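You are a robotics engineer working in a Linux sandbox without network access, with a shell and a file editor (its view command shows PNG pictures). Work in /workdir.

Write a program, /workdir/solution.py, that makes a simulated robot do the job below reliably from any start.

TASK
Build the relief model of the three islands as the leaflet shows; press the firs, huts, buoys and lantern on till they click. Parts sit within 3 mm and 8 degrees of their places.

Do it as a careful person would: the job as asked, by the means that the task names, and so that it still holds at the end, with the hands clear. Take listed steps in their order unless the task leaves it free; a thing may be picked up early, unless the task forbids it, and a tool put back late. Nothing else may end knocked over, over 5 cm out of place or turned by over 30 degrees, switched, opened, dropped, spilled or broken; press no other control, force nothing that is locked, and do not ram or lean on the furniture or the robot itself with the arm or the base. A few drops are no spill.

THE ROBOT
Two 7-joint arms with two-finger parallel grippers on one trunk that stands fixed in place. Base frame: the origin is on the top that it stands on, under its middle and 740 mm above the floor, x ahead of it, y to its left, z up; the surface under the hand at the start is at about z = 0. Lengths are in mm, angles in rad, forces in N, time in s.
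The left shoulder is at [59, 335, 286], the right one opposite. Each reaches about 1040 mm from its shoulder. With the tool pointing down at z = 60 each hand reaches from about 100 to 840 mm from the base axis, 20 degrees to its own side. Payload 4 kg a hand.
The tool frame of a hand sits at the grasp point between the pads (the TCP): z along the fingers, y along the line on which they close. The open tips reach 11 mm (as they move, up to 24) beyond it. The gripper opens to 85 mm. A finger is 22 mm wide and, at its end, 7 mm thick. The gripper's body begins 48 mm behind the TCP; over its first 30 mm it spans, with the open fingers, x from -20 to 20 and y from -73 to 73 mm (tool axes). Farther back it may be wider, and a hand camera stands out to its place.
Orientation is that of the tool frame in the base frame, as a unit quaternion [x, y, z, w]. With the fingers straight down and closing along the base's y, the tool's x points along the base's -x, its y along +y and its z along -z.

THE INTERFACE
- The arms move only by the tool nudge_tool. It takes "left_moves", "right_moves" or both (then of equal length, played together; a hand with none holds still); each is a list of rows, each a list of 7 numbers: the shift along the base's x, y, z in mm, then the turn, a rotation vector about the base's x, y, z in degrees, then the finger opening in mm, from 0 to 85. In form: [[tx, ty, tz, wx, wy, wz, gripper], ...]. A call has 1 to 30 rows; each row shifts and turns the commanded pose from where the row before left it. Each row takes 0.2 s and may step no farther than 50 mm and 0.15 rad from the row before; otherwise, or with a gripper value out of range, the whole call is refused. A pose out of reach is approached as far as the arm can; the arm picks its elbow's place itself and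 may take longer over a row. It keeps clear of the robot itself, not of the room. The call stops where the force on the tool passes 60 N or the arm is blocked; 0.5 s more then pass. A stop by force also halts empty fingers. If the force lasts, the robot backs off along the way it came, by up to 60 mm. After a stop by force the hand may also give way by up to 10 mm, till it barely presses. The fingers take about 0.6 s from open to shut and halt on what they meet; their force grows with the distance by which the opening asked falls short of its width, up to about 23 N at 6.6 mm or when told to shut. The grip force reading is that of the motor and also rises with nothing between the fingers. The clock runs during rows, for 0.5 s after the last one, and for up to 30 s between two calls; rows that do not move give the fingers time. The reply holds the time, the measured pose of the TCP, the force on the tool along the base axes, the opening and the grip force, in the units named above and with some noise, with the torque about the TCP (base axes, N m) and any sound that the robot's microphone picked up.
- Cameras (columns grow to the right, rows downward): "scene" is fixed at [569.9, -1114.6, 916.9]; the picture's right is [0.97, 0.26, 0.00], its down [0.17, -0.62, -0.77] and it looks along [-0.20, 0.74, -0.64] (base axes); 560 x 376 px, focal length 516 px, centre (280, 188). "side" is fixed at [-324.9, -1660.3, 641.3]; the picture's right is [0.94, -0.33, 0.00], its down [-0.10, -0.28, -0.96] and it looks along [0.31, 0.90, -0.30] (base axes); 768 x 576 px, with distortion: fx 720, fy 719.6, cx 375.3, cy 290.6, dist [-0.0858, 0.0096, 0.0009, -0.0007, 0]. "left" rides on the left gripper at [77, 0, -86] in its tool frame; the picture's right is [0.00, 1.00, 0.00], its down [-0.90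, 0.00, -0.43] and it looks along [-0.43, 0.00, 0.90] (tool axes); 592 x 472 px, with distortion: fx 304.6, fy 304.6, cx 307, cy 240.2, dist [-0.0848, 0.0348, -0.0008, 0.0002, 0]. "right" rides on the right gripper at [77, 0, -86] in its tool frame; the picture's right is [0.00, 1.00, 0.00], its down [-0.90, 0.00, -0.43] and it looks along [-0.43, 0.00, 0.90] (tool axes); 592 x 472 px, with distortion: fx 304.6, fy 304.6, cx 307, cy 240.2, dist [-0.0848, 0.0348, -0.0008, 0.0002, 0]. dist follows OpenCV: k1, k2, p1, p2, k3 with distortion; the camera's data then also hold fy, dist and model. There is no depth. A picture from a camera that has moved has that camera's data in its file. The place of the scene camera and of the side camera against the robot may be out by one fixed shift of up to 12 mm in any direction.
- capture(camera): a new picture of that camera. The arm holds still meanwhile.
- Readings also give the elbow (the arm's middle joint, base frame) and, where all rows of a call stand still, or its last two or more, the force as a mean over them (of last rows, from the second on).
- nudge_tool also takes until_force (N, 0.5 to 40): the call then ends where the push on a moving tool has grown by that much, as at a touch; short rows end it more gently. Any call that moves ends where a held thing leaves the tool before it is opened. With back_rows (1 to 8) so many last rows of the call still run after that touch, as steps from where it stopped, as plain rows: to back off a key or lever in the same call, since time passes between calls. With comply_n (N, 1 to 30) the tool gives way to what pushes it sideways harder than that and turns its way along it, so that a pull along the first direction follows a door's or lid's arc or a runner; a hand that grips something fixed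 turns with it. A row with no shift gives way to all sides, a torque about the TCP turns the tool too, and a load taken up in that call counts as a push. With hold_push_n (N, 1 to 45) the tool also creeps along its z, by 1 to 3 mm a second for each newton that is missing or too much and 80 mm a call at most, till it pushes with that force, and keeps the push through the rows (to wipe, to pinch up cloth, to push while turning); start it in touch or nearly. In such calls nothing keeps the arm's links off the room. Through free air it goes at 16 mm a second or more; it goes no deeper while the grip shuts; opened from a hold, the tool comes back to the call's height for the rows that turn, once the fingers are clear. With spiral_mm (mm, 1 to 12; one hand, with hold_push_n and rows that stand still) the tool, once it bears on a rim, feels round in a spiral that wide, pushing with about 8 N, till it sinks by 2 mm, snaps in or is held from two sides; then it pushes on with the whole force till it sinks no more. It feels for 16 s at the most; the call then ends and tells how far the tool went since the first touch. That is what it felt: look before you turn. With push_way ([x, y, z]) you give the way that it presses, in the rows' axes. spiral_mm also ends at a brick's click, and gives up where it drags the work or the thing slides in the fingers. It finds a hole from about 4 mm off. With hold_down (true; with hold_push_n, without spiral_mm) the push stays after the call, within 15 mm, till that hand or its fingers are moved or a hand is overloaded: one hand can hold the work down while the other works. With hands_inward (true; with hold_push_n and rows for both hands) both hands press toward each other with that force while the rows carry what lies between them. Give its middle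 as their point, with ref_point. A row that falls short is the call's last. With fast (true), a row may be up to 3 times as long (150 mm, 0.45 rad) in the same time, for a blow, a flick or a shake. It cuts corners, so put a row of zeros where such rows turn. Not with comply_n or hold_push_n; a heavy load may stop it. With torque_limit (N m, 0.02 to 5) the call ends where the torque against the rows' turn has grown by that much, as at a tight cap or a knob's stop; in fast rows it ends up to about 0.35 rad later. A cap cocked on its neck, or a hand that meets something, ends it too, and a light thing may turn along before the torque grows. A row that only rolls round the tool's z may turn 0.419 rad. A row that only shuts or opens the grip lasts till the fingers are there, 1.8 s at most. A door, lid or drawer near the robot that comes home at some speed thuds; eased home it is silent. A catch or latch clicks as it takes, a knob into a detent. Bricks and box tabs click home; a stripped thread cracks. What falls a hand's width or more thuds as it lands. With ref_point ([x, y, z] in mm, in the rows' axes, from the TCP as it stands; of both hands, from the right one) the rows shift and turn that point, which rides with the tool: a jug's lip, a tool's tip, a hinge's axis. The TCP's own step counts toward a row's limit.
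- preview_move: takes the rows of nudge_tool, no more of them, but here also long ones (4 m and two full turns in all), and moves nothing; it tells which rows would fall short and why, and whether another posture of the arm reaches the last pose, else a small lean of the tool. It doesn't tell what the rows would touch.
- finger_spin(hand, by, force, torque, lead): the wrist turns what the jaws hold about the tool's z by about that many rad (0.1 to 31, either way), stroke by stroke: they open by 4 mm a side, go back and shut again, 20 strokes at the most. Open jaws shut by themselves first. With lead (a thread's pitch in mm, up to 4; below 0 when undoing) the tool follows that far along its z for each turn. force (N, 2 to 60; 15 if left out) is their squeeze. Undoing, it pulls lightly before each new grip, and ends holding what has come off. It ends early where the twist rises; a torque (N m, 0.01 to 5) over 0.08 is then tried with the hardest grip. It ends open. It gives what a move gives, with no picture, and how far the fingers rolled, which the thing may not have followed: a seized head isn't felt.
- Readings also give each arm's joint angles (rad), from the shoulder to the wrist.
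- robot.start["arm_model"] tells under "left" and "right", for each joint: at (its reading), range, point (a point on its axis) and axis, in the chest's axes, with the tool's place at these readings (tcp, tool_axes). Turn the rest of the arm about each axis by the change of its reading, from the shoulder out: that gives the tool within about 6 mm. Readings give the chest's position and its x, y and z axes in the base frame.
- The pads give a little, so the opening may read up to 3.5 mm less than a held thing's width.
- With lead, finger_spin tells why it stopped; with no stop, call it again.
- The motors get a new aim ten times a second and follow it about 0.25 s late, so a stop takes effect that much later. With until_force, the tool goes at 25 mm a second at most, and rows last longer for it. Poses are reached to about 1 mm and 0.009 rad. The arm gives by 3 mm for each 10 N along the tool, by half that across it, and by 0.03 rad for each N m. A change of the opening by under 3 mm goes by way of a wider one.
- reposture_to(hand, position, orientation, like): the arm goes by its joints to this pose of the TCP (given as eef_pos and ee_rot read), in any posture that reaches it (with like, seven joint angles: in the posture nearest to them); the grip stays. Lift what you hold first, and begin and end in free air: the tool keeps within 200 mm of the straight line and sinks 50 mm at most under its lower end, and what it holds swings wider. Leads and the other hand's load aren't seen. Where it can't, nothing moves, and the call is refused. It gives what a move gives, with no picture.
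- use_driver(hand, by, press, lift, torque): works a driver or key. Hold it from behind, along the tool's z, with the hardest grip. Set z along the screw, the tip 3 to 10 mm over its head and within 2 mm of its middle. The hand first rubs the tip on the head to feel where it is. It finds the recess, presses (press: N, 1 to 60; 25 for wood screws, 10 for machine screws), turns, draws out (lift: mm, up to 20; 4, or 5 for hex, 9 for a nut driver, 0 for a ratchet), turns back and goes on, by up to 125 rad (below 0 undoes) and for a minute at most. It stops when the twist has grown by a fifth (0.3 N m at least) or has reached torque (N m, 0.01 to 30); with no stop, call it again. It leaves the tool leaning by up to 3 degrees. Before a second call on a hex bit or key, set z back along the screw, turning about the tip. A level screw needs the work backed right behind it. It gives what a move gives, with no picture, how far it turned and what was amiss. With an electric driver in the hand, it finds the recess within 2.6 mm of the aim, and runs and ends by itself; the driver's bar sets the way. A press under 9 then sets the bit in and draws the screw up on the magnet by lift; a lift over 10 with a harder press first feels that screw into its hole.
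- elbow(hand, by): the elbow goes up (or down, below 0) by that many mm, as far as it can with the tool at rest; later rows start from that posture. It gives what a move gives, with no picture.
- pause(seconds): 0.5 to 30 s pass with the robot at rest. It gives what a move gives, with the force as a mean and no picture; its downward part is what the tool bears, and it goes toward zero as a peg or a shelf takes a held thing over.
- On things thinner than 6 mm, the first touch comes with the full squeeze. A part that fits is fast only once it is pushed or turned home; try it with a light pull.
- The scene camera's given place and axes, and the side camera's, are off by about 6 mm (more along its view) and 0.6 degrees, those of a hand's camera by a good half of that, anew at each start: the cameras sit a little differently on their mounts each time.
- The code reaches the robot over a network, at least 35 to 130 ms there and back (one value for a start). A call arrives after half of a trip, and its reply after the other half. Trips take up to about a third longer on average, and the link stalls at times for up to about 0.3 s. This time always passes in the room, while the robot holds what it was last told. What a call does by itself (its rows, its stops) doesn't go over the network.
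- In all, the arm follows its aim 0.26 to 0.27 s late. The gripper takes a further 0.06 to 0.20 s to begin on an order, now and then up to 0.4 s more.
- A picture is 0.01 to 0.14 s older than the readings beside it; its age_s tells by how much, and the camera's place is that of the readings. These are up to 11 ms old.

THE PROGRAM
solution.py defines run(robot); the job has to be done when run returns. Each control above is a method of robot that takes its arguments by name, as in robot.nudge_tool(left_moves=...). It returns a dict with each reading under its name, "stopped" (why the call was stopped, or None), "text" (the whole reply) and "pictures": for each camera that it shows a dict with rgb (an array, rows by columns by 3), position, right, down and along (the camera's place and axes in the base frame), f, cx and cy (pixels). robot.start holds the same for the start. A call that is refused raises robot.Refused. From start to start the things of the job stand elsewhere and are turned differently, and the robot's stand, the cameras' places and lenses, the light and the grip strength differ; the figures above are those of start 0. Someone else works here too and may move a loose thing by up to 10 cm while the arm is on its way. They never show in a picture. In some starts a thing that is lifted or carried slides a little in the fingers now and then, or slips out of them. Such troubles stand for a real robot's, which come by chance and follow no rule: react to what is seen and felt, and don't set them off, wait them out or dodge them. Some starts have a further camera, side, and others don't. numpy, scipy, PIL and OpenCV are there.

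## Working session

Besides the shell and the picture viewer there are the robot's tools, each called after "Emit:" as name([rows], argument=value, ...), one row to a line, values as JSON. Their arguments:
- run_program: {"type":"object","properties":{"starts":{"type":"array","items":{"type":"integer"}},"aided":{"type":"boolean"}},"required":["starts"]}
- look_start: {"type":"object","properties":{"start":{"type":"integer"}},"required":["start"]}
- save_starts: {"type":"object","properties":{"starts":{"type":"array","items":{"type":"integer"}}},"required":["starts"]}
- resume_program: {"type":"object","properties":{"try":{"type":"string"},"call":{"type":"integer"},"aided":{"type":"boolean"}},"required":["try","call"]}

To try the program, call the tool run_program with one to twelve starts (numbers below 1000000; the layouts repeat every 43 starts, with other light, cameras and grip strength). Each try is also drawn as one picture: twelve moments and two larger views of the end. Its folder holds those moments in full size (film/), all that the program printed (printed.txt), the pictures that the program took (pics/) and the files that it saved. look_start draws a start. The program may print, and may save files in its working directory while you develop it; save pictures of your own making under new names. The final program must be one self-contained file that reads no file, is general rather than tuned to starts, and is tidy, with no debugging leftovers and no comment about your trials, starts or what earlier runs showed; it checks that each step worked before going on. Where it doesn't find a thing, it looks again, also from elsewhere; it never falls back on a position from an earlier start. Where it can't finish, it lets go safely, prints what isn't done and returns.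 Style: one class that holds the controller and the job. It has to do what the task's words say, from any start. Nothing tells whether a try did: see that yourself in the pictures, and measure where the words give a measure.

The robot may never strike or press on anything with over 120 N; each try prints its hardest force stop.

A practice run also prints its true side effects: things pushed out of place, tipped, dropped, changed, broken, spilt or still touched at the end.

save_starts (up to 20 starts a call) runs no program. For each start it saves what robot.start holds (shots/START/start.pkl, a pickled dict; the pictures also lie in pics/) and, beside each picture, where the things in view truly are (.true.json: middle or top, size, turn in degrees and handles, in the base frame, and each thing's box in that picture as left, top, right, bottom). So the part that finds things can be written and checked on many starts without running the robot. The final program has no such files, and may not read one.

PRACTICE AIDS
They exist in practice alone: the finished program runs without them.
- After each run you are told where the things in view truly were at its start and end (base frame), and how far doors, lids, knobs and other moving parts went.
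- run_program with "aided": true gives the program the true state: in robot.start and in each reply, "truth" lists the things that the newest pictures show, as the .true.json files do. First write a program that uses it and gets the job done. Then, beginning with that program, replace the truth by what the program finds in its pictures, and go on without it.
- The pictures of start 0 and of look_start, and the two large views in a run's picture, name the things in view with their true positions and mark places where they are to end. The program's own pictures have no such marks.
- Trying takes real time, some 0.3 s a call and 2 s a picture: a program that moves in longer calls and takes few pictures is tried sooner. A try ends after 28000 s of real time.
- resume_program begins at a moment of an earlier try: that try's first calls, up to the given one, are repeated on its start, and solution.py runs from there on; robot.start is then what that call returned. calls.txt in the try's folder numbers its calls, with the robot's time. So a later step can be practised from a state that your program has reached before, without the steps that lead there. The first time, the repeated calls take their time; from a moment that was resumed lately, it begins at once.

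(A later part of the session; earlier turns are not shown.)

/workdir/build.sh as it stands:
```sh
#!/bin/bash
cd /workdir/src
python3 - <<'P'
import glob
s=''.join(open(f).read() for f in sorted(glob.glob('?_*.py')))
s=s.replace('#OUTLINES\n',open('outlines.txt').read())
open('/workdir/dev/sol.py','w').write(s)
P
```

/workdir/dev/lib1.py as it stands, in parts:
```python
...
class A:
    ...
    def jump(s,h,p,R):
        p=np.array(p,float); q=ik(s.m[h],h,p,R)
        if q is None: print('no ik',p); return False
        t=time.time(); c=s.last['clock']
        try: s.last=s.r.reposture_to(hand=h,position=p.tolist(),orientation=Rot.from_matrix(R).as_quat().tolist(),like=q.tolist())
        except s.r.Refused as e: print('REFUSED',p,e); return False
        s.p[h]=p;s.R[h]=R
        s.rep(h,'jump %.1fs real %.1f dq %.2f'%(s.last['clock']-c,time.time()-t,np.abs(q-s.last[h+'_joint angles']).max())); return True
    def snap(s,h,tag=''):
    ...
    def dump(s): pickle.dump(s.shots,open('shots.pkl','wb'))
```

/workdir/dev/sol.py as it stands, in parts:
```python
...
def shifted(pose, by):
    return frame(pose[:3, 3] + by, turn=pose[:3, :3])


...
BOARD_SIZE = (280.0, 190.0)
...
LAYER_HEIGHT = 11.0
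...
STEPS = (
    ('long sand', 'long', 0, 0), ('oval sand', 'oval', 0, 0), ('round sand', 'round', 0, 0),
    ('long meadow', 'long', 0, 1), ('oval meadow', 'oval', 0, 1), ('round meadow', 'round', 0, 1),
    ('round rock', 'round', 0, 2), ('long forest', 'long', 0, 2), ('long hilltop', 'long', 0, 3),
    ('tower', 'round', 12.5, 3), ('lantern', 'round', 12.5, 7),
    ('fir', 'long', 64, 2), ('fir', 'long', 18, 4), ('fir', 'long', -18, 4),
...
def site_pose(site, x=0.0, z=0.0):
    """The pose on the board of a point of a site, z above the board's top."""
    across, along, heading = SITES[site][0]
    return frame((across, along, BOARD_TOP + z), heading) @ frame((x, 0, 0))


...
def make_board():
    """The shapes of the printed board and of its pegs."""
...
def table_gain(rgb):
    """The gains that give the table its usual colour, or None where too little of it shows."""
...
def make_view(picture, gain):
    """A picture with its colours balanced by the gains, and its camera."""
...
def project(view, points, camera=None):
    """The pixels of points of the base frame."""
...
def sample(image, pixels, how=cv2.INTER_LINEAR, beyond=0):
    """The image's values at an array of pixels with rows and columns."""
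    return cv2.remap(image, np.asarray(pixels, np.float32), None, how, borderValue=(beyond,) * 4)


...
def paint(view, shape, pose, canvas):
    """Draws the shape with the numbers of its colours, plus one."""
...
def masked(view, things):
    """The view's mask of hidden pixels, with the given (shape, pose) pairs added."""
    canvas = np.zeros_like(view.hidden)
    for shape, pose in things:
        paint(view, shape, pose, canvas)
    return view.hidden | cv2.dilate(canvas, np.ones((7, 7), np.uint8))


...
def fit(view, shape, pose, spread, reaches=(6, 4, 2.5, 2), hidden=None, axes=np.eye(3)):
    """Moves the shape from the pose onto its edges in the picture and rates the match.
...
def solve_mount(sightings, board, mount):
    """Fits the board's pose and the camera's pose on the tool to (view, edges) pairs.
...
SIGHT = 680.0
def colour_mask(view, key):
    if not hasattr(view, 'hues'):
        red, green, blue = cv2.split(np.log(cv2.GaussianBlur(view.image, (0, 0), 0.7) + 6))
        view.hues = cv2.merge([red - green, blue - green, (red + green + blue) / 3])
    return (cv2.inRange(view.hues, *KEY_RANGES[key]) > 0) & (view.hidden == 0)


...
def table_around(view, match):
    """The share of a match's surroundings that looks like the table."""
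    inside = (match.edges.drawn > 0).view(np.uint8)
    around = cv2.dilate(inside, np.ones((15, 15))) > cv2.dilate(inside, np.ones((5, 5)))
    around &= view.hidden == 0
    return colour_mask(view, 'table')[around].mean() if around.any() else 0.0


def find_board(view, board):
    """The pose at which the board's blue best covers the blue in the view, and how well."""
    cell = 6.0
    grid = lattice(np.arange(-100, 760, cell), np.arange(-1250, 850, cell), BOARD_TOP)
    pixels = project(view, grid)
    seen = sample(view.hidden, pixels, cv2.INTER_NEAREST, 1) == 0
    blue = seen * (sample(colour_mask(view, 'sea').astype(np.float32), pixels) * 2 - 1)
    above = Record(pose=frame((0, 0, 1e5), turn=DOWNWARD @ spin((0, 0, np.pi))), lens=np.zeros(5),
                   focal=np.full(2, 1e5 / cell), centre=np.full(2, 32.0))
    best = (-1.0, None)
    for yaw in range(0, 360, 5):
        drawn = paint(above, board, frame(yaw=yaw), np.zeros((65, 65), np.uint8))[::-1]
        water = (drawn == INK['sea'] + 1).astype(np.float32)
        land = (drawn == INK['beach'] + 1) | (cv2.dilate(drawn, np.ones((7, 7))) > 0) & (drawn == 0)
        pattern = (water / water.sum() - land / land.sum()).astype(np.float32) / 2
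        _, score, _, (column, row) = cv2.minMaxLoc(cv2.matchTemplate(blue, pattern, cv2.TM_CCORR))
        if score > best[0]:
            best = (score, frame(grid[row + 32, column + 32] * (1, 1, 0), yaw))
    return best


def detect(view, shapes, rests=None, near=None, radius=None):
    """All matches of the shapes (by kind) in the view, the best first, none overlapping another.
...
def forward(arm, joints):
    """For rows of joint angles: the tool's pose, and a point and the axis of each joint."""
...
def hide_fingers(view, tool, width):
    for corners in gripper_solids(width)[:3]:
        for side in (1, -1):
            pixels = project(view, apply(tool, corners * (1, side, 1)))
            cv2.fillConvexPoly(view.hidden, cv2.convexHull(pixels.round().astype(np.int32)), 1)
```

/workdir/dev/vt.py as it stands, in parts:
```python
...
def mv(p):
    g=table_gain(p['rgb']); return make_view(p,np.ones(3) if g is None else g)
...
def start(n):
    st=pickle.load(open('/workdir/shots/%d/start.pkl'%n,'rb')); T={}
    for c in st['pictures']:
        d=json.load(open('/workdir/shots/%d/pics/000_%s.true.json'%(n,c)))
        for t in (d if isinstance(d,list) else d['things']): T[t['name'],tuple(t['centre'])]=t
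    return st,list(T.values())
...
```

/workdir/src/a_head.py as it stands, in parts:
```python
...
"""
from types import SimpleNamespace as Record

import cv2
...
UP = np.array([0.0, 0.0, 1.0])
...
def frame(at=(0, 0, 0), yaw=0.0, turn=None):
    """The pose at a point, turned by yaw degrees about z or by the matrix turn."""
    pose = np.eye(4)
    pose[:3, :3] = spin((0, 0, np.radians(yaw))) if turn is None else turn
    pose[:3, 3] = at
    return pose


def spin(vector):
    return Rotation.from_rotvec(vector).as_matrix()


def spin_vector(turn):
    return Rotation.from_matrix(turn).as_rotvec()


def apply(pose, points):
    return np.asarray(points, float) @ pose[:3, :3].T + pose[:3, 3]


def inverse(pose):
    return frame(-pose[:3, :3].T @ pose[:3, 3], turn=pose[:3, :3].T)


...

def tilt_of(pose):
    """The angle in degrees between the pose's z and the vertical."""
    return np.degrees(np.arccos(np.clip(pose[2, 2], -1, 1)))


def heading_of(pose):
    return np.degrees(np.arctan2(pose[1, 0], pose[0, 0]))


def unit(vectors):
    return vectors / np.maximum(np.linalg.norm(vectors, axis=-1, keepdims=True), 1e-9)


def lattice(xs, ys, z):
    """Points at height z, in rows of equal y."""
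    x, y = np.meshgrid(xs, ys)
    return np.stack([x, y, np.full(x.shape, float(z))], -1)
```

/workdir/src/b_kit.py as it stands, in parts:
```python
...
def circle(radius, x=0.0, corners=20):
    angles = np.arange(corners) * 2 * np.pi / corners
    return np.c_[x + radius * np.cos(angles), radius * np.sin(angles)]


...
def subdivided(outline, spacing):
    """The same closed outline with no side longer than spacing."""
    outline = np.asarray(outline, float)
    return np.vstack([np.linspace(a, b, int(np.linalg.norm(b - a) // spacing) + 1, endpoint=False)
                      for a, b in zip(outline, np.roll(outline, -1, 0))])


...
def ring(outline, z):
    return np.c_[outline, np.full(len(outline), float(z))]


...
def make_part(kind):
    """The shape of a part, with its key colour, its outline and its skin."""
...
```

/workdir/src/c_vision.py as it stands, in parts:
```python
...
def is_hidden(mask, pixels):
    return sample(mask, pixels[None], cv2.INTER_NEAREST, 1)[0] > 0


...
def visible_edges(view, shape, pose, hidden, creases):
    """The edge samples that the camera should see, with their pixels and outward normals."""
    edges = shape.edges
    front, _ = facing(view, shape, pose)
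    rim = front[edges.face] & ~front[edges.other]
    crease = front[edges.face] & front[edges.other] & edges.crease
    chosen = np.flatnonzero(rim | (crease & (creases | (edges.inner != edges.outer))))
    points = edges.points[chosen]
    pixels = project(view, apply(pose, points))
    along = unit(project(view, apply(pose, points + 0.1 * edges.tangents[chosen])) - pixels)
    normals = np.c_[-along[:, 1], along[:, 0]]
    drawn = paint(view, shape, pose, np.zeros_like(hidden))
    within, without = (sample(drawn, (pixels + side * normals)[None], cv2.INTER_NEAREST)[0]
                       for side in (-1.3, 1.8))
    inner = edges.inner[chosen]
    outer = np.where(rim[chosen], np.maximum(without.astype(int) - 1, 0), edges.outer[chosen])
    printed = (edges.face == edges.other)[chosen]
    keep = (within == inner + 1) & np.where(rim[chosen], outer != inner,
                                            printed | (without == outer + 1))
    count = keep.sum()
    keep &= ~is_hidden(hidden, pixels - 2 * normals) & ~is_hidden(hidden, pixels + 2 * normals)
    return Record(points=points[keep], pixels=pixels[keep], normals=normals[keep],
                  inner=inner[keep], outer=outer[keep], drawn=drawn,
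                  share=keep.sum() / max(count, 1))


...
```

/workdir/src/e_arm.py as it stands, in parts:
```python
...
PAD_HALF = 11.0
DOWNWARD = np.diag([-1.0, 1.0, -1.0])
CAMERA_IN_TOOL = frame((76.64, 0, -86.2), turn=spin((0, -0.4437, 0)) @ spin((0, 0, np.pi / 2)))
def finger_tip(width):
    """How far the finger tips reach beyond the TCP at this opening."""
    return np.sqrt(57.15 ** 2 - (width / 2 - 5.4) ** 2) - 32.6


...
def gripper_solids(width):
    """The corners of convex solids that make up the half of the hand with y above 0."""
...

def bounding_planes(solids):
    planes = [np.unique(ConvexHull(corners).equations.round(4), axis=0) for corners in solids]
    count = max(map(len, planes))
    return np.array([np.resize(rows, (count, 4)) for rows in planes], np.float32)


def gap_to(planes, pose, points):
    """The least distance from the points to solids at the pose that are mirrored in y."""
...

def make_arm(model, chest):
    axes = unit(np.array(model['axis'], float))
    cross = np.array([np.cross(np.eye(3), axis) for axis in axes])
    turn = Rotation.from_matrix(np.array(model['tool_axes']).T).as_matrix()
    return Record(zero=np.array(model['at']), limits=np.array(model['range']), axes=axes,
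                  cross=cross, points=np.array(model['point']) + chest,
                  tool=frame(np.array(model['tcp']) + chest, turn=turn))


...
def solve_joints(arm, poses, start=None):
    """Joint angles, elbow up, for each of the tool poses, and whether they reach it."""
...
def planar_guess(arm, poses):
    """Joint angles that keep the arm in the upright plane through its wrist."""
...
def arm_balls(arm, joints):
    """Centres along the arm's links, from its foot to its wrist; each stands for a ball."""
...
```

```bash
cd /workdir; grep -o "stopped in row.*" runs/008_start0/printed.txt | sed 's/row [0-9]*//' | sort | uniq -c
python3 - <<'P'
import re
s=open('src/a_head.py').read()
s=s.replace("from types import SimpleNamespace as Record\n","from functools import lru_cache\nfrom types import SimpleNamespace as Record\n")
s=s.replace('''def tilt_of(pose):''','''def distance(pose, other):
    return np.linalg.norm(pose[:3, 3] - other[:3, 3])


def angle_between(pose, other):
    return np.degrees(np.linalg.norm(spin_vector(pose[:3, :3] @ other[:3, :3].T)))


def tilt_of(pose):''')
open('src/a_head.py','w').write(s)
s=open('src/c_vision.py').read()
s=s.replace('''    count = keep.sum()
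''','''    count = (keep | is_hidden(np.zeros_like(hidden), pixels)).sum()
''')
open('src/c_vision.py','w').write(s)
s=open('src/e_arm.py').read()
s=s.replace('''def bounding_planes(solids):
    planes = [np.unique(ConvexHull(corners).equations.round(4), axis=0) for corners in solids]
''','''@lru_cache(maxsize=None)
def gripper_planes(width):
    return bounding_planes(gripper_solids(width))


def bounding_planes(solids):
    planes = [np.unique(ConvexHull(corners).equations.round(4), axis=0) for corners in solids]
''')
s=s.replace('''def make_arm(model, chest):''','''def lowest_point(pose, width):
    corners = np.vstack(gripper_solids(width))
    return apply(pose, np.vstack([corners, corners * (1, -1, 1)]))[:, 2].min()


def make_arm(model, chest):''')
open('src/e_arm.py','w').write(s)
P
cat > src/f_plan.py <<'E'


# ---------------------------------------------------------------- grasps and room

TIP_GAP = 2.0
PITCHES = (0, 15, -15, 30, -30, 45, -45)
CELL = 5.0
TABLE = lattice(np.arange(-150, 850, CELL), np.arange(-1400, 1000, CELL), 0)
STANDS_FROM = 430.0


def pinch(outline, x, heading):
    """Where pads at x that close across the heading meet an outline, and how far apart."""
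    place = frame((x, 0, 0), heading)
    local = apply(inverse(place), ring(subdivided(outline, 1.0), 0))
    across = local[np.abs(local[:, 0]) < PAD_HALF, 1]
    return place @ frame((0, (across.max() + across.min()) / 2, 0)), np.ptp(across)


def make_grasps(shape):
    """The ways to hold a part, as poses of the tool in its frame, the best first."""
    if shape.turned:
        seats = [(np.eye(4), 2 * shape.high[0], 0.0)]
    else:
        seats, length = [], shape.high[0] - shape.low[0]
        for offset in (0, -6, 6, -12, 12, -18, 18, -26, 26):
            if abs(offset) < 0.28 * length:
                place, width = min((pinch(shape.outline, shape.middle[0] + offset, heading)
                                    for heading in range(-16, 17, 2)), key=lambda seat: seat[1])
                seats += [(place @ frame(yaw=flip), width, abs(offset) / 12) for flip in (0, 180)]
    grasps = []
    for place, width, cost in seats:
        tip = finger_tip(width)
        pad = lattice(np.linspace(-PAD_HALF, PAD_HALF, 12), np.linspace(tip - 22, tip, 12), 0)
        for pitch in PITCHES:
            turn = spin((0, np.radians(pitch), 0)) @ DOWNWARD
            points = pad.reshape(-1, 3)[:, (0, 2, 1)] @ turn.T
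            height = TIP_GAP - points[:, 2].min()
            touching = points[points[:, 2] + height < LAYER_HEIGHT]
            pose = place @ frame((-touching[:, 0].mean(), 0, height), turn=turn)
            if gap_to(gripper_planes(round(width))[2:], pose, shape.skin) > 5:
                grasps.append(Record(pose=pose, width=width, cost=cost + abs(pitch) / 10))
    return sorted(grasps, key=lambda grasp: grasp.cost)


def turned_copies(pose, count=24):
    return [pose @ frame(yaw=yaw) for yaw in np.arange(count) * 360 / count]


def look_poses(base, target, reach):
    """Tool poses, with costs, whose camera sees the target from that far and past the fingers."""
    sight = CAMERA_IN_TOOL[:3, 3] + reach * unit(np.array([-0.2, 0, 1]))
    outward = unit((target - base) * (1, 1, 0))
    for lean in (0, 15, -15, 30, -30, 45):
        for yaw in range(0, 360, 30):
            turn = spin(np.cross(outward, UP) * np.radians(lean)) @ frame(yaw=yaw)[:3, :3] @ DOWNWARD
            yield abs(lean) / 10, frame(target - turn @ sight, turn=turn)


def unknown_things(free):
    """Points that cover whatever may stand where the table has not been seen bare.

    Small things are low. Large ones at the back are leaflet stands, which rise toward the wall.
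    """
    taken = ndimage.binary_opening(~free, np.ones((2, 2)))
    rim = TABLE[taken & ~ndimage.binary_erosion(taken, iterations=6, border_value=1)]
    points = [rim + z * UP for z in (10, 20, 30)]
    large = ndimage.binary_opening(taken & (TABLE[..., 0] > STANDS_FROM), np.ones((15, 15)))
    rows = np.flatnonzero(large.any(1))
    fronts = np.full(len(free), np.inf)
    fronts[rows] = TABLE[rows, large[rows].argmax(1), 0]
    for depth in range(0, 141, 10):
        spread = 2 * int((10 + 0.3 * depth) / CELL) + 1
        edge = ndimage.minimum_filter1d(fronts, spread) + depth
        for back in range(0, 160 - depth, 10):
            beside = ndimage.maximum_filter1d(edge, 5) > edge + back if back else np.isfinite(edge)
            points.append(np.c_[edge + back, TABLE[:, 0, 1], np.full(len(edge), 20 + 1.9 * depth)][beside])
    return np.vstack(points)


def column(at, radius, height):
    return np.vstack([ring(circle(radius) + at, z) for z in np.arange(10, height, 15)])


def nearby(points, at, radius):
    return points[np.linalg.norm(points[:, :2] - at[:2], axis=1) < radius]
E
./build.sh; cat > dev/t_ik.py <<'E'
from vt import *
st,T=start(0)
for h in ('left','right'):
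    arm=make_arm(st['arm_model'][h],np.array(st['chest position']))
    base=arm.points[0]*(1,1,0)
    rng=np.random.default_rng(0)
    for r in (150,200,240,300,500,700,730,760):
        poses=[frame(base+(r*np.cos(a),r*np.sin(a),25),turn=frame(yaw=y)[:3,:3]@DOWNWARD) for a in (-1.5,0,1.5) for y in range(0,360,30)]
        t=time.time(); q,ok=solve_joints(arm,poses); print(h,r,ok.sum(),len(ok),'%.0f ms'%((time.time()-t)*1e3),q[13],np.abs(planar_guess(arm,poses)-q)[13].max())
    print(arm_balls(arm,q[13])[0][::4])
for k in ('long sand','round sand','fir','hut','purple boat','tower'):
    t=time.time(); g=make_grasps(make_part(k)); print(k,len(g),'%.2f'%(time.time()-t),[(round(x.width,1),x.pose[:3,3].round(1).tolist(),round(heading_of(x.pose))) for x in g[:5]])
E
cd dev; python3 t_ik.py
```

```text
      1 stopped in  (right hand): it sank and bears again, or is held from two sides; the commanded pose is now the measured one the right tool went since the first touch: [-3.1, -2.4, -20.6] stopped in row 5 (right hand): it sank and bears again, or is held from two sides; the commanded pose is now the measured one
      1 stopped in  (right hand): it sank and bears again, or is held from two sides; the commanded pose is now the measured one the right tool went since the first touch: [0.3, -0.3, -21.5] stopped in row 5 (right hand): it sank and bears again, or is held from two sides; the commanded pose is now the measured one
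      1 stopped in  (right hand): the force on the tool changed by as much as was asked; the commanded pose now lies on the row's line, as far along as the tool got stopped in row 1 (right hand): the force on the tool changed by as much as was asked; the commanded pose now lies on the row's line, as far along as the tool got
      1 stopped in  (right hand): the force on the tool changed by as much as was asked; the commanded pose now lies on the row's line, as far along as the tool got stopped in row 12 (right hand): the force on the tool changed by as much as was asked; the commanded pose now lies on the row's line, as far along as the tool got
      1 stopped in  (right hand): the force on the tool changed by as much as was asked; the commanded pose now lies on the row's line, as far along as the tool got stopped in row 17 (right hand): the force on the tool changed by as much as was asked; the commanded pose now lies on the row's line, as far along as the tool got
      3 stopped in  (right hand): the force on the tool changed by as much as was asked; the commanded pose now lies on the row's line, as far along as the tool got stopped in row 4 (right hand): the force on the tool changed by as much as was asked; the commanded pose now lies on the row's line, as far along as the tool got
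      1 stopped in  (right hand): the force on the tool changed by as much as was asked; the commanded pose now lies on the row's line, as far along as the tool got stopped in row 5 (right hand): the force on the tool changed by as much as was asked; the commanded pose now lies on the row's line, as far along as the tool gotTraceback (most recent call last):
  File "/workdir/dev/t_ik.py", line 9, in <module>
    t=time.time(); q,ok=solve_joints(arm,poses); print(h,r,ok.sum(),len(ok),'%.0f ms'%((time.time()-t)*1e3),q[13],np.abs(planar_guess(arm,poses)-q)[13].max())
                                                                                                                         ~~~~~~~~~~~~^^^^^^^^^^^
  File "/workdir/dev/sol.py", line 815, in planar_guess
    wrist = poses[:, :3, 3] - hand * poses[:, :3, 2] - (*arm.points[0, :2], arm.points[1, 2])
            ~~~~~^^^^^^^^^^
TypeError: list indices must be integers or slices, not tuple
```

```bash
cd /workdir/dev; sed -i 's/planar_guess(arm,poses)/planar_guess(arm,np.array(poses))/' t_ik.py; python3 t_ik.py; wc -l sol.py
```

```text
left 150 0 36 20 ms [-0.01  0.35 -0.    2.8   0.   -0.    2.62] 0.24949048955460218
left 200 0 36 18 ms [-0.01  0.48 -0.    2.65  0.01  0.01  2.62] 0.05336288590430309
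left 240 0 36 20 ms [-0.01  0.53 -0.    2.53  0.    0.09  2.62] 0.006384688536416621
left 300 36 36 16 ms [-0.    0.57 -0.    2.34  0.    0.24  2.62] 0.004944726100650999
left 500 33 36 19 ms [-0.    0.8  -0.    1.66  0.    0.68  2.62] 0.0029207489832869557
left 700 33 36 20 ms [-0.    1.24 -0.    0.61 -0.    1.29  2.62] 0.0020687005397513514
left 730 0 36 19 ms [-0.    1.41  0.01  0.21 -0.01  1.52  2.62] 0.007637533979587469
left 760 0 36 19 ms [-0.01  1.6   0.07 -0.15 -0.07  1.95  2.6 ] 0.31553254700355593
[[ 60.   329.9   35.71]
 [ 60.   329.9  178.56]
 [106.72 330.85 284.17]
 [293.62 334.64 278.04]
 [480.52 338.43 271.91]
 [658.94 334.18 292.81]
 [782.43 330.84 269.95]
 [741.15 330.24 115.78]]
right 150 0 36 19 ms [-0.01  0.35 -0.    2.79  0.   -0.   -2.61] 0.24921065965904363
right 200 0 36 18 ms [-0.01  0.48 -0.    2.65  0.01  0.01 -2.62] 0.053347897626155674
right 240 0 36 18 ms [-0.01  0.53 -0.    2.52  0.    0.09 -2.62] 0.006177056559586154
right 300 36 36 13 ms [-0.    0.57 -0.    2.34  0.    0.24 -2.61] 0.004739270665348328
right 500 33 36 21 ms [-0.    0.8  -0.    1.66  0.    0.68 -2.62] 0.0027136091860388194
right 700 33 36 19 ms [-0.    1.24 -0.    0.61 -0.    1.29 -2.62] 0.0018754510508475076
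right 730 0 36 20 ms [-0.    1.41  0.01  0.21 -0.01  1.52 -2.62] 0.009055253869520885
right 760 0 36 23 ms [-0.01  1.6   0.07 -0.15 -0.07  1.95 -2.64] 0.3159506959512419
[[  60.   -330.1    35.71]
 [  60.   -330.1   178.56]
 [ 106.73 -331.04  284.16]
 [ 293.63 -334.81  278.  ]
 [ 480.54 -338.58  271.84]
 [ 658.93 -334.36  292.65]
 [ 782.38 -331.04  269.73]
 [ 740.95 -330.44  115.6 ]]
long sand 126 0.15 [(np.float64(53.3), [17.0, 1.4, 22.5], 178), (np.float64(53.3), [17.0, 1.4, 22.5], -2), (np.float64(52.8), [11.0, 1.3, 22.5], 180), (np.float64(52.8), [11.0, 1.3, 22.5], 0), (np.float64(53.2), [23.1, 1.3, 22.5], 174)]
round sand 126 0.12 [(np.float64(55.1), [1.5, -0.3, 22.1], 178), (np.float64(55.1), [1.5, -0.3, 22.1], -2), (np.float64(55.2), [-4.5, -0.0, 22.1], 178), (np.float64(55.2), [-4.5, -0.0, 22.1], -2), (np.float64(55.0), [7.5, -0.5, 22.1], 178)]
fir 7 0.03 [(np.float64(20.6), [0.0, 0.0, 26.3], 180), (np.float64(20.6), [3.7, 0.0, 28.4], 180), (np.float64(20.6), [-3.7, 0.0, 28.4], 180), (np.float64(20.6), [6.4, 0.0, 28.6], 180), (np.float64(20.6), [-6.4, 0.0, 28.6], 180)]
hut 7 0.02 [(np.float64(26.0), [0.0, 0.0, 26.0], 180), (np.float64(26.0), [3.7, 0.0, 28.1], 180), (np.float64(26.0), [-3.7, 0.0, 28.1], 180), (np.float64(26.0), [6.2, 0.0, 28.3], 180), (np.float64(26.0), [-6.2, 0.0, 28.3], 180)]
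purple boat 70 0.05 [(np.float64(18.0), [3.0, 0.0, 26.4], 180), (np.float64(18.0), [3.0, 0.0, 26.4], 0), (np.float64(18.0), [-3.0, 0.0, 26.4], 180), (np.float64(18.0), [-3.0, 0.0, 26.4], 0), (np.float64(18.0), [9.0, 0.0, 26.4], 180)]
tower 7 0.02 [(np.float64(25.6), [0.0, 0.0, 26.1], 180), (np.float64(25.6), [3.7, 0.0, 28.1], 180), (np.float64(25.6), [-3.7, 0.0, 28.1], 180), (np.float64(25.6), [5.8, 0.0, 28.3], 180), (np.float64(25.6), [-5.8, 0.0, 28.3], 180)]
932 sol.py
```

```bash
cd /workdir; cut -c1-200 runs/008_start0/printed.txt | tail -14; cd dev; python3 - <<'P'
from vt import *
S=pickle.load(open('/workdir/runs/008_start0/shots.pkl','rb'))
for s in S[::2]:
    v=mv(s['pic']); t=v.pose@inverse(CAMERA_IN_TOOL)
    print(s['tag'],table_gain(s['pic']['rgb']),t[:3,3]-s['read']['right_eef_pos'])
st,T=start(0); v=mv(st['pictures']['right']); print((v.pose@inverse(CAMERA_IN_TOOL))[:3,3]-st['right_eef_pos'], table_gain(st['pictures']['right']['rgb']))
P
```

```text
 r 148.0 at [248.8 -45.6  80.1] err [-0.52 -1.38 -0.11] [-2.  2. -4.] F [-0.5, 0.0, -0.3] M [0.02, 0.01, -0.01] w 26.0 22.6 
 r 149.6 at [248.9 -45.1  72.2] err [-0.42 -0.88  8.99] [-2.  2. -4.] F [0.9, -0.5, 0.7] M [-0.02, 0.03, -0.02] w 26.0 22.9 stopped in row 4 (right hand): the force on the tool changed by as much as w
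 r 151.0 at [249.4 -44.7  72.4] err [0.5 0.4 0.2] [-2.  2. -4.] F [-1.04, -0.31, 0.57] M [-0.01, 0.08, -0.01] w 26.0 23.0 
 r 152.6 at [249.2 -44.8  71.1] err [0.3 0.3 0.4] [-4.  2. -4.] F [-1.83, -0.8, 1.88] M [0.02, 0.06, -0.01] w 26.0 22.8 
 r 154.0 at [249.3 -45.   69.9] err [0.4 0.1 0.7] [-4.  4. -4.] F [-2.71, -0.41, 0.94] M [-0.02, 0.06, -0.01] w 26.0 23.4 
 r 155.4 at [249.  -44.5  67.5] err [ 0.1  0.6 -0.2] [-4.  4. -4.] F [-2.27, -1.29, 0.52] M [-0.04, 0.06, 0.02] w 26.0 23.0 
 r 156.8 at [248.9 -44.5  66.7] err [0.  0.6 0.5] [-4.  4. -4.] F [-2.35, -2.0, 2.15] M [-0.02, 0.05, 0.0] w 26.0 22.8 
 r 158.3 at [248.5 -44.9  65.9] err [-0.4  0.2  1.2] [-6.  2. -6.] F [-3.65, -3.12, 5.77] M [-0.05, -0.01, -0.03] w 26.0 22.9  heard: snap
 r 159.7 at [248.4 -44.9  65.9] err [-0.5  0.2  2.7] [-6.  4. -6.] F [-3.04, -3.07, 6.15] M [-0.06, 0.04, 0.0] w 26.0 22.7 
 r 161.1 at [248.4 -44.9  65.9] err [-0.5  0.2  4.2] [-6.  2. -6.] F [-3.13, -3.7, 9.65] M [-0.1, 0.03, 0.0] w 26.0 22.9 
 r 162.6 at [248.4 -44.9  65.8] err [-0.5  0.2  5.6] [-6.  2. -6.] F [-3.61, -4.83, 13.63] M [-0.07, -0.01, -0.07] w 26.0 22.7 
 r 164.0 at [248.6 -44.9  64.3] err [-0.3  0.2  5.6] [-4.  2. -6.] F [-3.56, -5.02, 14.1] M [-0.02, 0.0, -0.01] w 26.0 22.2 
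 r 166.0 at [248.5 -45.   64.2] err [-0.4  0.1  5.5] [-2.  0. -6.] F [-0.27, -0.1, -0.09] M [0.01, 0.0, -0.02] w 39.2 0.0 
 r 167.2 at [249.3 -44.9 151.6] err [-0.02 -0.68  1.6 ] [-0. -2. -6.] F [0.2, -0.4, -0.7] M [-0.02, -0.01, 0.01] w 39.2 0.2 
hover ovasan [0.99 0.99 0.99] [-0.35  0.1   0.66]
grip ovasan [1.18 1.18 1.18] [-0.55  0.    0.66]
over40 ovasan [1.   0.99 0.97] [-0.49  0.41  0.44]
stuck ovasan [1.02 1.   0.97] [-0.43  0.16  0.87]
done ovasan [1.02 1.02 1.02] [-0.35  0.22  0.49]
down ovamea [1.06 1.07 1.11] [-0.69  0.22  1.28]
lift ovamea [1.14 1.15 1.19] [-0.41  0.19  0.62]
over5 ovamea [1.   0.99 0.96] [-0.49  0.18  1.06]
seat ovamea [0.93 0.92 0.89] [-0.57 -0.07  0.89]
hover rbuoy [1.09 1.09 1.09] [-0.41  0.07  0.67]
grip rbuoy [1.11 1.12 1.12] [-0.62 -0.18  0.84]
over40 rbuoy [1.35 1.37 1.42] [-0.47  0.07  0.94]
touch rbuoy [1.35 1.38 1.43] [-0.44 -0.02  0.53]
done rbuoy [0.99 1.   1.02] [-0.33  0.05  0.69]
down hut [1.08 1.08 1.09] [-0.28  0.28  1.05]
lift hut [1.1  1.1  1.11] [-0.19  0.24  1.22]
over5 hut [0.98 0.97 0.96] [-0.34  0.16  0.79]
seat hut [0.93 0.92 0.91] [-0.24  0.02  1.09]
[-0.17  0.09  0.95] [1.15 1.16 1.21]
```

View /workdir/shots/0/pics/000_side.png

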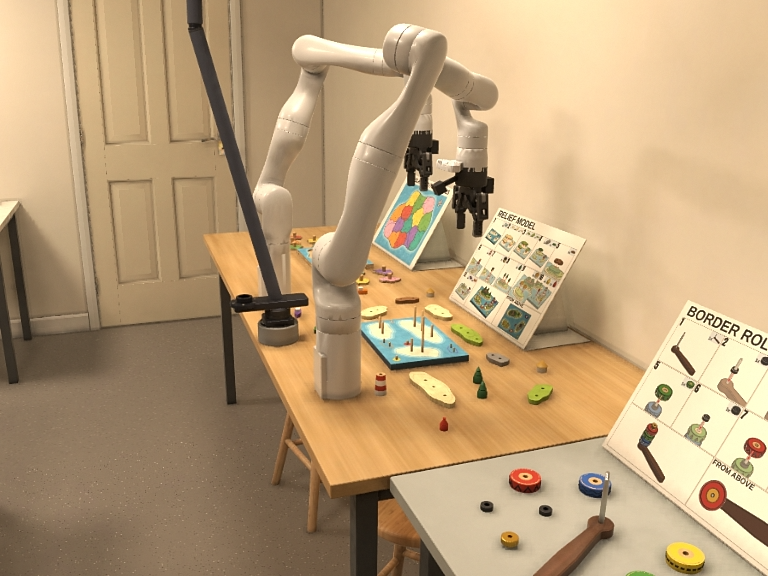

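```bash
cd /workdir; cat > src/g_builder.py <<'E'


# ---------------------------------------------------------------- the robot and its job

WIDE_OPEN = 85.0
LINK_RADIUS = 50.0
HOVER = 75.0
CARRY_POSTURE = np.array([0, 0.1, 0, 1.65, 0, 1.39, 0])
ATTEMPTS = 6


class ReliefBuilder:
    """Controls the robot and builds the model. A step that goes wrong raises RuntimeError."""

    def __init__(self, robot):
        self.robot = robot
        self.reading = robot.start
        self.sounds = ''
        self.arms = [self.set_up_arm(hand) for hand in ('right', 'left')]
        self.working = None
        self.shapes = {kind: make_part(kind) for kind in dict.fromkeys(step[0] for step in STEPS)}
        self.grasps = {kind: make_grasps(shape) for kind, shape in self.shapes.items()}
        self.board_shape, self.peg_shape = make_board()
        self.board = None
        self.steps = [Record(kind=kind, site=site, x=x, done=False,
                             seat=site_pose(site, x, layers * LAYER_HEIGHT))
                      for kind, site, x, layers in STEPS]
        self.parts = []
        self.bare = np.zeros(TABLE.shape[:2], bool)
        self.unknown = None

    def set_up_arm(self, hand):
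        arm = make_arm(self.reading['arm_model'][hand], np.array(self.reading['chest position']))
        arm.hand, arm.base = hand, arm.points[0] * (1, 1, 0)
        arm.aim, arm.opening, arm.load = self.tool(arm), WIDE_OPEN, None
        arm.mount, arm.calibrated, arm.parked = CAMERA_IN_TOOL, False, False
        arm.gains, arm.biases = [], []
        return arm

    # ------------------------------------------------------------ readings and plain moves

    def tool(self, arm):
        turn = Rotation.from_quat(self.reading[arm.hand + '_ee_rot']).as_matrix()
        return frame(self.reading[arm.hand + '_eef_pos'], turn=turn)

    def joints(self, arm):
        return np.array(self.reading[arm.hand + '_joint angles'])

    def width(self, arm):
        return float(np.clip(self.reading[arm.hand + '_width'], 0, WIDE_OPEN))

    def take_reply(self, arm, reply, aim):
        """Notes a move's reply and tells whether the move ran to its end."""
        self.reading = reply
        self.sounds += ''.join(line for line in reply['text'].splitlines() if 'heard' in line)
        arm.aim = self.tool(arm) if reply['stopped'] else aim
        if arm.load and self.width(arm) < 0.4 * arm.load.width:
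            kind, arm.load = arm.load.kind, None
            raise RuntimeError(f'the {kind} left the fingers')
        return not reply['stopped']

    def nudge(self, arm, shifts, turn=np.zeros(3), **options):
        """Plays rows with these shifts, over which the tool also makes the turn."""
        shifts = np.reshape(shifts, (-1, 3))
        rows = [[*shift.tolist(), *np.degrees(turn / len(shifts)).tolist(), arm.opening]
                for shift in shifts]
        reply = self.robot.nudge_tool(**{arm.hand + '_moves': rows}, **options)
        aim = frame(arm.aim[:3, 3] + shifts.sum(0), turn=spin(turn) @ arm.aim[:3, :3])
        return self.take_reply(arm, reply, aim)

    def glide(self, arm, goal, step=30.0, **options):
        """Moves the tool in a straight line."""
        count = int(np.clip(max(distance(goal, arm.aim) / step, angle_between(goal, arm.aim) / 6),
                            0, 29)) + 1
        return self.nudge(arm, [(goal[:3, 3] - arm.aim[:3, 3]) / count] * count,
                          spin_vector(goal[:3, :3] @ arm.aim[:3, :3].T), **options)

    def lower(self, arm, depth, force):
        """Lowers the tool, slowly at first and at last, till it meets that force."""
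        slow = min(depth / 2, 8.0)
        count = int((depth - 2 * slow) // 4) + 1
        drops = [slow / 4] * 4 + [(depth - 2 * slow) / count] * count + [slow / 4] * 4
        return self.nudge(arm, -np.outer([drop for drop in drops if drop], UP), until_force=force)

    def grip(self, arm, opening):
        arm.opening = float(np.clip(opening, 0, WIDE_OPEN))
        self.nudge(arm, np.zeros((2, 3)))

    def jump(self, arm, goal, joints):
        """Moves the arm by its joints."""
        reply = self.robot.reposture_to(
            hand=arm.hand, position=goal[:3, 3].tolist(), like=joints.tolist(),
            orientation=Rotation.from_matrix(goal[:3, :3]).as_quat().tolist())
        if not self.take_reply(arm, reply, goal):
            raise RuntimeError(f'the {arm.hand} arm was stopped on its way')

    # ------------------------------------------------------------ keeping clear of things

    def built(self):
        return [(self.shapes[step.kind], self.board @ step.seat) for step in self.steps if step.done]

    def known_things(self, without=None):
        """The shape and pose of the board and of each part that has been seen."""
        things = [(self.shapes[part.kind], part.pose) for part in self.parts if part is not without]
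        if self.board is None:
            return things
        return things + [(self.board_shape, self.board), (self.peg_shape, self.board)] + self.built()

    def room_for(self, arm, without=None):
        """Points on all that the arm has to keep clear of, and the x of the wall."""
        if self.unknown is None:
            self.unknown = unknown_things(self.bare)
        other, = (each for each in self.arms if each is not arm)
        joints = self.joints(other)
        hand = apply(self.tool(other), [(0, 0, 0), (0, 0, -60), (60, 0, -110)])
        balls = np.vstack([arm_balls(other, joints)[0], hand])
        points = [apply(pose, shape.skin) for shape, pose in self.known_things(without)]
        points += [self.unknown, TRUNK, column(arm.base, LINK_RADIUS, 330),
                   (balls[:, None] + LINK_RADIUS * BALL).reshape(-1, 3)]
        points = np.vstack(points)
        wall = max(TABLE[self.bare.sum(0) > 20, 0].max(initial=0) if False else
                   TABLE[0, self.bare.sum(0) > 20, 0].max(initial=0), 640)
        return Record(points=points, high=cKDTree(points[points[:, 2] > 35]), wall=wall)

    def link_gaps(self, arm, joints, room):
        balls = arm_balls(arm, joints)[:, 11:]
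        gaps = np.minimum(room.high.query(balls, distance_upper_bound=150)[0],
                          np.minimum(room.wall - balls[..., 0], balls[..., 2]))
        return gaps.min(1) - LINK_RADIUS

    def hand_gap(self, tool, widths, room, floor, load=None):
        """The gap between the hand, with its load, and whatever rises above the floor."""
        points = nearby(room.points[room.points[:, 2] > floor], tool[:3, 3] - 60 * tool[:3, 2], 190)
        solids = [gripper_planes(round(width)) for width in widths]
        if load:
            corners = apply(load.pose, self.shapes[load.kind].vertices)
            solids.append(bounding_planes([np.vstack([corners, corners * (1, -1, 1)])]))
        camera = apply(tool, CAMERA_IN_TOOL[:3, 3])
        return min(room.wall - 30 - camera[0], *(gap_to(planes, tool, points) for planes in solids))

    def is_clear(self, arm, postures, room):
        """Whether the arm passes through the postures with room to spare."""
        path = np.vstack([np.linspace(a, b, int(np.abs(b - a).max() / 0.06) + 2)
                          for a, b in zip(postures, postures[1:])])
        tools = forward(arm, path)[0]
        gaps = np.minimum(self.link_gaps(arm, path, room), [
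            min(self.hand_gap(tool, [self.width(arm)], room, tool[2, 3] - 130, arm.load),
                tool[2, 3] - 30) for tool in tools])
        travelled = np.cumsum([0, *np.linalg.norm(np.diff(tools[:, :3, 3], axis=0), axis=1)])
        wanted = np.minimum(gaps[0] + 0.2 * travelled, gaps[-1] + 0.2 * (travelled[-1] - travelled))
        return (gaps >= np.minimum(0.8 * wanted - 3, 25)).all()

    def travel(self, arm, goal, joints):
        """Takes the arm to the goal by the most direct way that is clear."""
        def raised(posture, share):
            return posture + share * (CARRY_POSTURE - posture) * (0, 1, 1, 1, 1, 1, 0)

        start, room = self.joints(arm), self.room_for(arm)
        ways = [[]] + [[raised((start + joints) / 2, share)] for share in (0.2, 0.4)]
        ways += [[raised(start, share), raised(joints, share)] for share in (0.2, 0.5, 1)]
        for way in ways:
            postures = [start, *way, joints]
            if self.is_clear(arm, postures, room):
                break
        else:
            raise RuntimeError(f'the {arm.hand} arm has no clear way')
        stops = np.vstack([np.linspace(a, b, int(abs(b[0] - a[0]) / 1.2) + 2)[1:]
                           for a, b in zip(postures, postures[1:])])
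        arm.parked = False
        for posture in stops[:-1]:
            self.jump(arm, forward(arm, posture)[0][0], posture)
        self.jump(arm, goal, joints)

    def park(self, arm):
        """Swings the arm out to its own side, high over the table."""
        if not arm.parked:
            posture = CARRY_POSTURE.copy()
            posture[0] = np.sign(arm.base[1] * arm.axes[0, 2]) * np.pi / 2
            posture[6] = np.clip(self.joints(arm)[6], -2.5, 2.5)
            self.travel(arm, forward(arm, posture)[0][0], posture)
            arm.parked = True

    def work_with(self, arm):
        for other in self.arms:
            if other is not arm:
                self.park(other)
        self.working = arm

    # ------------------------------------------------------------ looking

    def look(self, arm, picture=None):
        """A view from the hand's camera."""
        picture = picture or self.robot.capture(camera=arm.hand)['pictures'][arm.hand]
        gain = table_gain(picture['rgb'])
        arm.gains += [] if gain is None else [gain]
        usual = np.median(arm.gains or [np.ones(3)], axis=0)
        exposure = 1 if gain is None else np.clip((gain / usual).mean(), 0.87, 1.15)
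        view = make_view(picture, usual * exposure)
        tool = view.pose @ inverse(CAMERA_IN_TOOL)
        arm.biases.append(tool[:3, 3] - self.tool(arm)[:3, 3])
        view.tool = shifted(tool, -np.median(arm.biases, axis=0))
        view.pose = view.tool @ arm.mount
        hide_fingers(view, view.tool, self.width(arm))
        return view

    def look_at(self, target, reach, arms=None, heading=None):
        """Brings a camera over the target and returns its view; None if no arm gets there."""
        options = []
        for arm in arms or self.arms:
            costs, poses = zip(*look_poses(arm.base, target, reach))
            joints, solved = solve_joints(arm, poses)
            for cost, pose, posture in zip(*(np.array(column)[solved] for column in (costs, poses, joints))):
                cost += 0.3 * abs(posture[6] - self.joints(arm)[6]) + 3 * (arm is not self.working)
                if heading is not None:
                    cost += abs((heading_of(pose) - heading + 180) % 360 - 180) / 15
                options.append((cost, arm, pose, posture))
        rooms = {}
        for _, arm, pose, posture in sorted(options, key=lambda option: option[0]):
            if arm.hand not in rooms:
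                rooms[arm.hand] = self.room_for(arm)
            room = rooms[arm.hand]
            if (self.hand_gap(pose, [WIDE_OPEN], room, 0) > 30
                    and self.link_gaps(arm, posture, room)[0] > 20):
                try:
                    self.work_with(arm)
                    if arm.opening < WIDE_OPEN and not arm.load:
                        self.grip(arm, WIDE_OPEN)
                    self.travel(arm, pose, posture)
                except (RuntimeError, self.robot.Refused):
                    continue
                return self.look(arm)
        return None

    def match_board(self, view, pose, spread, reaches, covering=()):
        hidden = masked(view, [(self.peg_shape, pose), *covering] + [
            (self.shapes[step.kind], pose @ step.seat) for step in self.steps if step.done])
        return fit(view, self.board_shape, pose, spread, reaches, hidden)

    def track_board(self, view, covering=()):
        """Updates the board's pose from a view of a calibrated camera; tells whether it could."""
        flat = (4, 4, 0.01, 0.01, 0.01, 2)
        match = self.match_board(view, self.board, flat, (8, 4, 2.5, 2), covering)
        if match.score < 0.5:
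            match = self.match_board(view, find_board(view, self.board_shape)[1], flat,
                                     (20, 14, 8, 4, 2.5, 2), covering)
        if match.score >= 0.5:
            self.board = match.pose
        return match.score >= 0.5

    def locate_board(self):
        """Finds the board roughly, in the first pictures or else by looking along the table."""
        pictures = self.robot.start['pictures']
        views = [self.look(arm, pictures[arm.hand]) for arm in self.arms]
        for name in pictures.keys() - {arm.hand for arm in self.arms}:
            gain = table_gain(pictures[name]['rgb'])
            views += [] if gain is None else [make_view(pictures[name], gain)]
        spots = iter([(300, y, 0) for y in (-150, 150, -450, 450, -750, -300, 0, -600, 300)])
        while True:
            score, pose = max((find_board(view, self.board_shape) for view in views if view),
                              key=lambda found: found[0])
            if score > 0.38:
                self.board = pose
                return
            spot = next(spots, None)
            if spot is None:
                raise RuntimeError('the board was not found')
            views.append(self.look_at(np.array(spot, float), 400))

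    def calibrate(self, arm):
        """Finds how the hand's camera sits, from views of the board from several sides."""
        loose = (5, 5, 4, 0.6, 0.6, 2)
        sightings = []
        first = heading_of(self.tool(arm))
        for turn, reach in ((0, 370), (90, 290), (180, 330), (270, 270), (45, 300), (225, 350)):
            view = self.look_at(self.board[:3, 3], reach, [arm], first + turn)
            if view is None:
                continue
            match = self.match_board(view, self.board, loose, (10, 6, 4, 2.5, 2))
            if match.score < 0.5:
                sightings = []
                match = self.match_board(view, find_board(view, self.board_shape)[1], loose,
                                         (16, 10, 6, 4, 2.5, 2))
            if match.score < 0.5:
                continue
            self.board = frame(match.pose[:3, 3] * (1, 1, 0), heading_of(match.pose))
            sightings = sightings[-3:] + [(view, match.edges)]
            if len(sightings) == 4:
                board, mount, error = solve_mount(sightings, self.board, arm.mount)
                if error < 0.5:
                    self.board, arm.mount, arm.calibrated = board, mount, True
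                    for view, _ in sightings:
                        view.pose = view.tool @ mount
                        self.take_stock(view)
                    return
        raise RuntimeError(f'the {arm.hand} camera could not be calibrated')

    def is_on_board(self, point):
        return (np.abs(apply(inverse(self.board), point)[:2]) < np.array(BOARD_SIZE) / 2).all()

    def take_stock(self, view, near=None, radius=None):
        """Updates the list of loose parts and the map of the bare table from a view."""
        self.parts = [part for part in self.parts if not is_gone(view, self.shapes[part.kind], part.pose)]
        wanted = {step.kind: self.shapes[step.kind] for step in self.steps if not step.done}
        for match in detect(view, wanted, None, near, radius):
            if match.score < 0.55 or self.is_on_board(match.middle) or table_around(view, match) < 0.4:
                continue
            quality = (match.score * min(match.share / 0.8, 1)
                       - np.linalg.norm(match.middle - view.pose[:3, 3]) / 2500)
            same = [part for part in self.parts
                    if np.linalg.norm((part.middle - match.middle)[:2]) < 18]
            if all(quality > part.quality - 0.03 for part in same):
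                self.parts = [part for part in self.parts if not any(part is old for old in same)]
                self.parts.append(Record(kind=match.kind, pose=match.pose, middle=match.middle,
                                         quality=quality))
        known = (masked(view, self.known_things()) > 0) & (view.hidden == 0)
        pixels = project(view, TABLE)
        in_sight = np.linalg.norm(TABLE - view.pose[:3, 3], axis=-1) < SIGHT
        bare = (colour_mask(view, 'table') | known).view(np.uint8)
        self.bare |= in_sight & (sample(bare, pixels, cv2.INTER_NEAREST) > 0)
        self.unknown = None

    def missing(self):
        """The kinds of parts that are still needed and have not been found."""
        kinds = [step.kind for step in self.steps if not step.done]
        found = [part.kind for part in self.parts]
        return {kind for kind in kinds if found.count(kind) < kinds.count(kind)}

    def survey(self):
        """Looks over the table around the board."""
        for y, x in ((-320, 140), (-320, 460), (0, 460), (320, 460), (320, 140), (0, 100)):
            view = self.look_at(np.array([x, self.board[1, 3] + y, 0]), 390)
            if view:
                self.take_stock(view)
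E
cat >> src/f_plan.py <<'E'


BALL = unit(np.array([(x, y, z) for x in (-1, 0, 1) for y in (-1, 0, 1) for z in (-1, 0, 1)], float))
# The foot of the camera's post between the arms, its crossbar and the post, which leans back.
TRUNK = np.vstack([column((0, 0), 52, 60)] + [column((x, 0), 25, 135) for x in range(-90, 61, 30)]
                  + [ring(circle(22, -0.25 * (z - 130)), z) for z in range(130, 800, 20)])
E
python3 - <<'P'
s=open('/workdir/src/f_plan.py').read()
s=s.replace("ring(circle(radius) + at, z)","ring(circle(radius) + at[:2], z)")
open('/workdir/src/f_plan.py','w').write(s)
s=open('/workdir/src/g_builder.py').read()
s=s.replace("""max(TABLE[self.bare.sum(0) > 20, 0].max(initial=0) if False else
                   TABLE[0, self.bare.sum(0) > 20, 0].max(initial=0), 640)""","TABLE[0, self.bare.sum(0) > 20, 0].max(initial=640)")
open('/workdir/src/g_builder.py','w').write(s)
s=open('/workdir/src/d_find.py').read()
s=s.replace('''def find_board(view, board):''','''def is_gone(view, shape, pose):
    """Whether the view shows the bare table where the part was."""
    if np.linalg.norm(pose[:3, 3] - view.pose[:3, 3]) > 0.7 * SIGHT:
        return False
    pixels = project(view, apply(pose, shape.skin))
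    if is_hidden(view.hidden, pixels).mean() > 0.3:
        return False
    drawn = (paint(view, shape, pose, np.zeros_like(view.hidden)) > 0) & (view.hidden == 0)
    return colour_mask(view, shape.key)[drawn].mean() < 0.03


def find_board(view, board):''').replace("Whether the view shows the bare table where the part was.","Whether the view shows nothing of the part's colour where it was.")
open('/workdir/src/d_find.py','w').write(s)
P
cat > dev/rec.py <<'E'
import pickle,os,time,copy,numpy as np
class Rec:
    """recording proxy"""
    def __init__(s,robot,replay=None,upto=0):
        s.r=robot; s.Refused=robot.Refused; s.f=open('log.pkl','wb'); s.replay=replay; s.upto=upto; s.n=0
        s.start=replay[0][2] if replay else robot.start
        s.put('start',{},s.start)
    def put(s,m,kw,rep):
        import cv2
        if isinstance(rep,dict):
            rep=dict(rep); rep['pictures']={k:dict(p,rgb=cv2.imencode('.png',p['rgb'],[cv2.IMWRITE_PNG_COMPRESSION,1])[1]) for k,p in (rep.get('pictures') or {}).items()}
        pickle.dump((m,kw,rep),s.f); s.f.flush()
    def __getattr__(s,m):
        def call(**kw):
            s.n+=1
            if s.replay and s.n<=s.upto:
                m0,kw0,rep=s.replay[s.n]
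                assert m0==m,(s.n,m0,m)
                s.put(m,kw0,rep)
                if isinstance(rep,str): raise s.Refused(rep)
                return rep
            try: rep=getattr(s.r,m)(**kw)
            except s.Refused as e:
                s.put(m,kw,str(e)); raise
            s.put(m,kw,rep); return rep
        return call
def load(path):
    import cv2
    out=[]
    with open(path if path.endswith('.pkl') else path+'/log.pkl','rb') as f:
        while True:
            try: m,kw,rep=pickle.load(f)
            except Exception: break
            if isinstance(rep,dict):
                for p in rep['pictures'].values(): p['rgb']=cv2.imdecode(p['rgb'],1)
            out.append((m,kw,rep))
    return out
class Refused(Exception): pass
class End(BaseException): pass
class Replay:
    Refused=Refused
    def __init__(s,log): s.log=log; s.start=log[0][2]; s.n=0
    def __getattr__(s,m):
        def call(**kw):
            s.n+=1
            if s.n>=len(s.log): raise End('end of log')
            m0,kw0,rep=s.log[s.n]
            if m0!=m: raise End('diverged at %d: %s vs %s'%(s.n,m0,m))
            if isinstance(rep,str): raise Refused(rep)
            return rep
        return call
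E
cat > solution.py <<'E'
import sys,time,pickle
sys.path.insert(0,'/workdir/dev')
from sol import *
from rec import Rec
def run(robot):
    t=time.time()
    b=ReliefBuilder(Rec(robot))
    b.locate_board()
    arm=min(b.arms,key=lambda a:np.linalg.norm(a.base-b.board[:3,3])+150*(a.hand=='left'))
    b.calibrate(arm); print('cal',b.reading['clock'],round(time.time()-t))
    b.survey(); print('sur',b.reading['clock'],round(time.time()-t),len(b.parts),b.missing())
    b.robot=None; pickle.dump(b,open('b.pkl','wb'))
E
./build.sh
```

```text
(no output)
```

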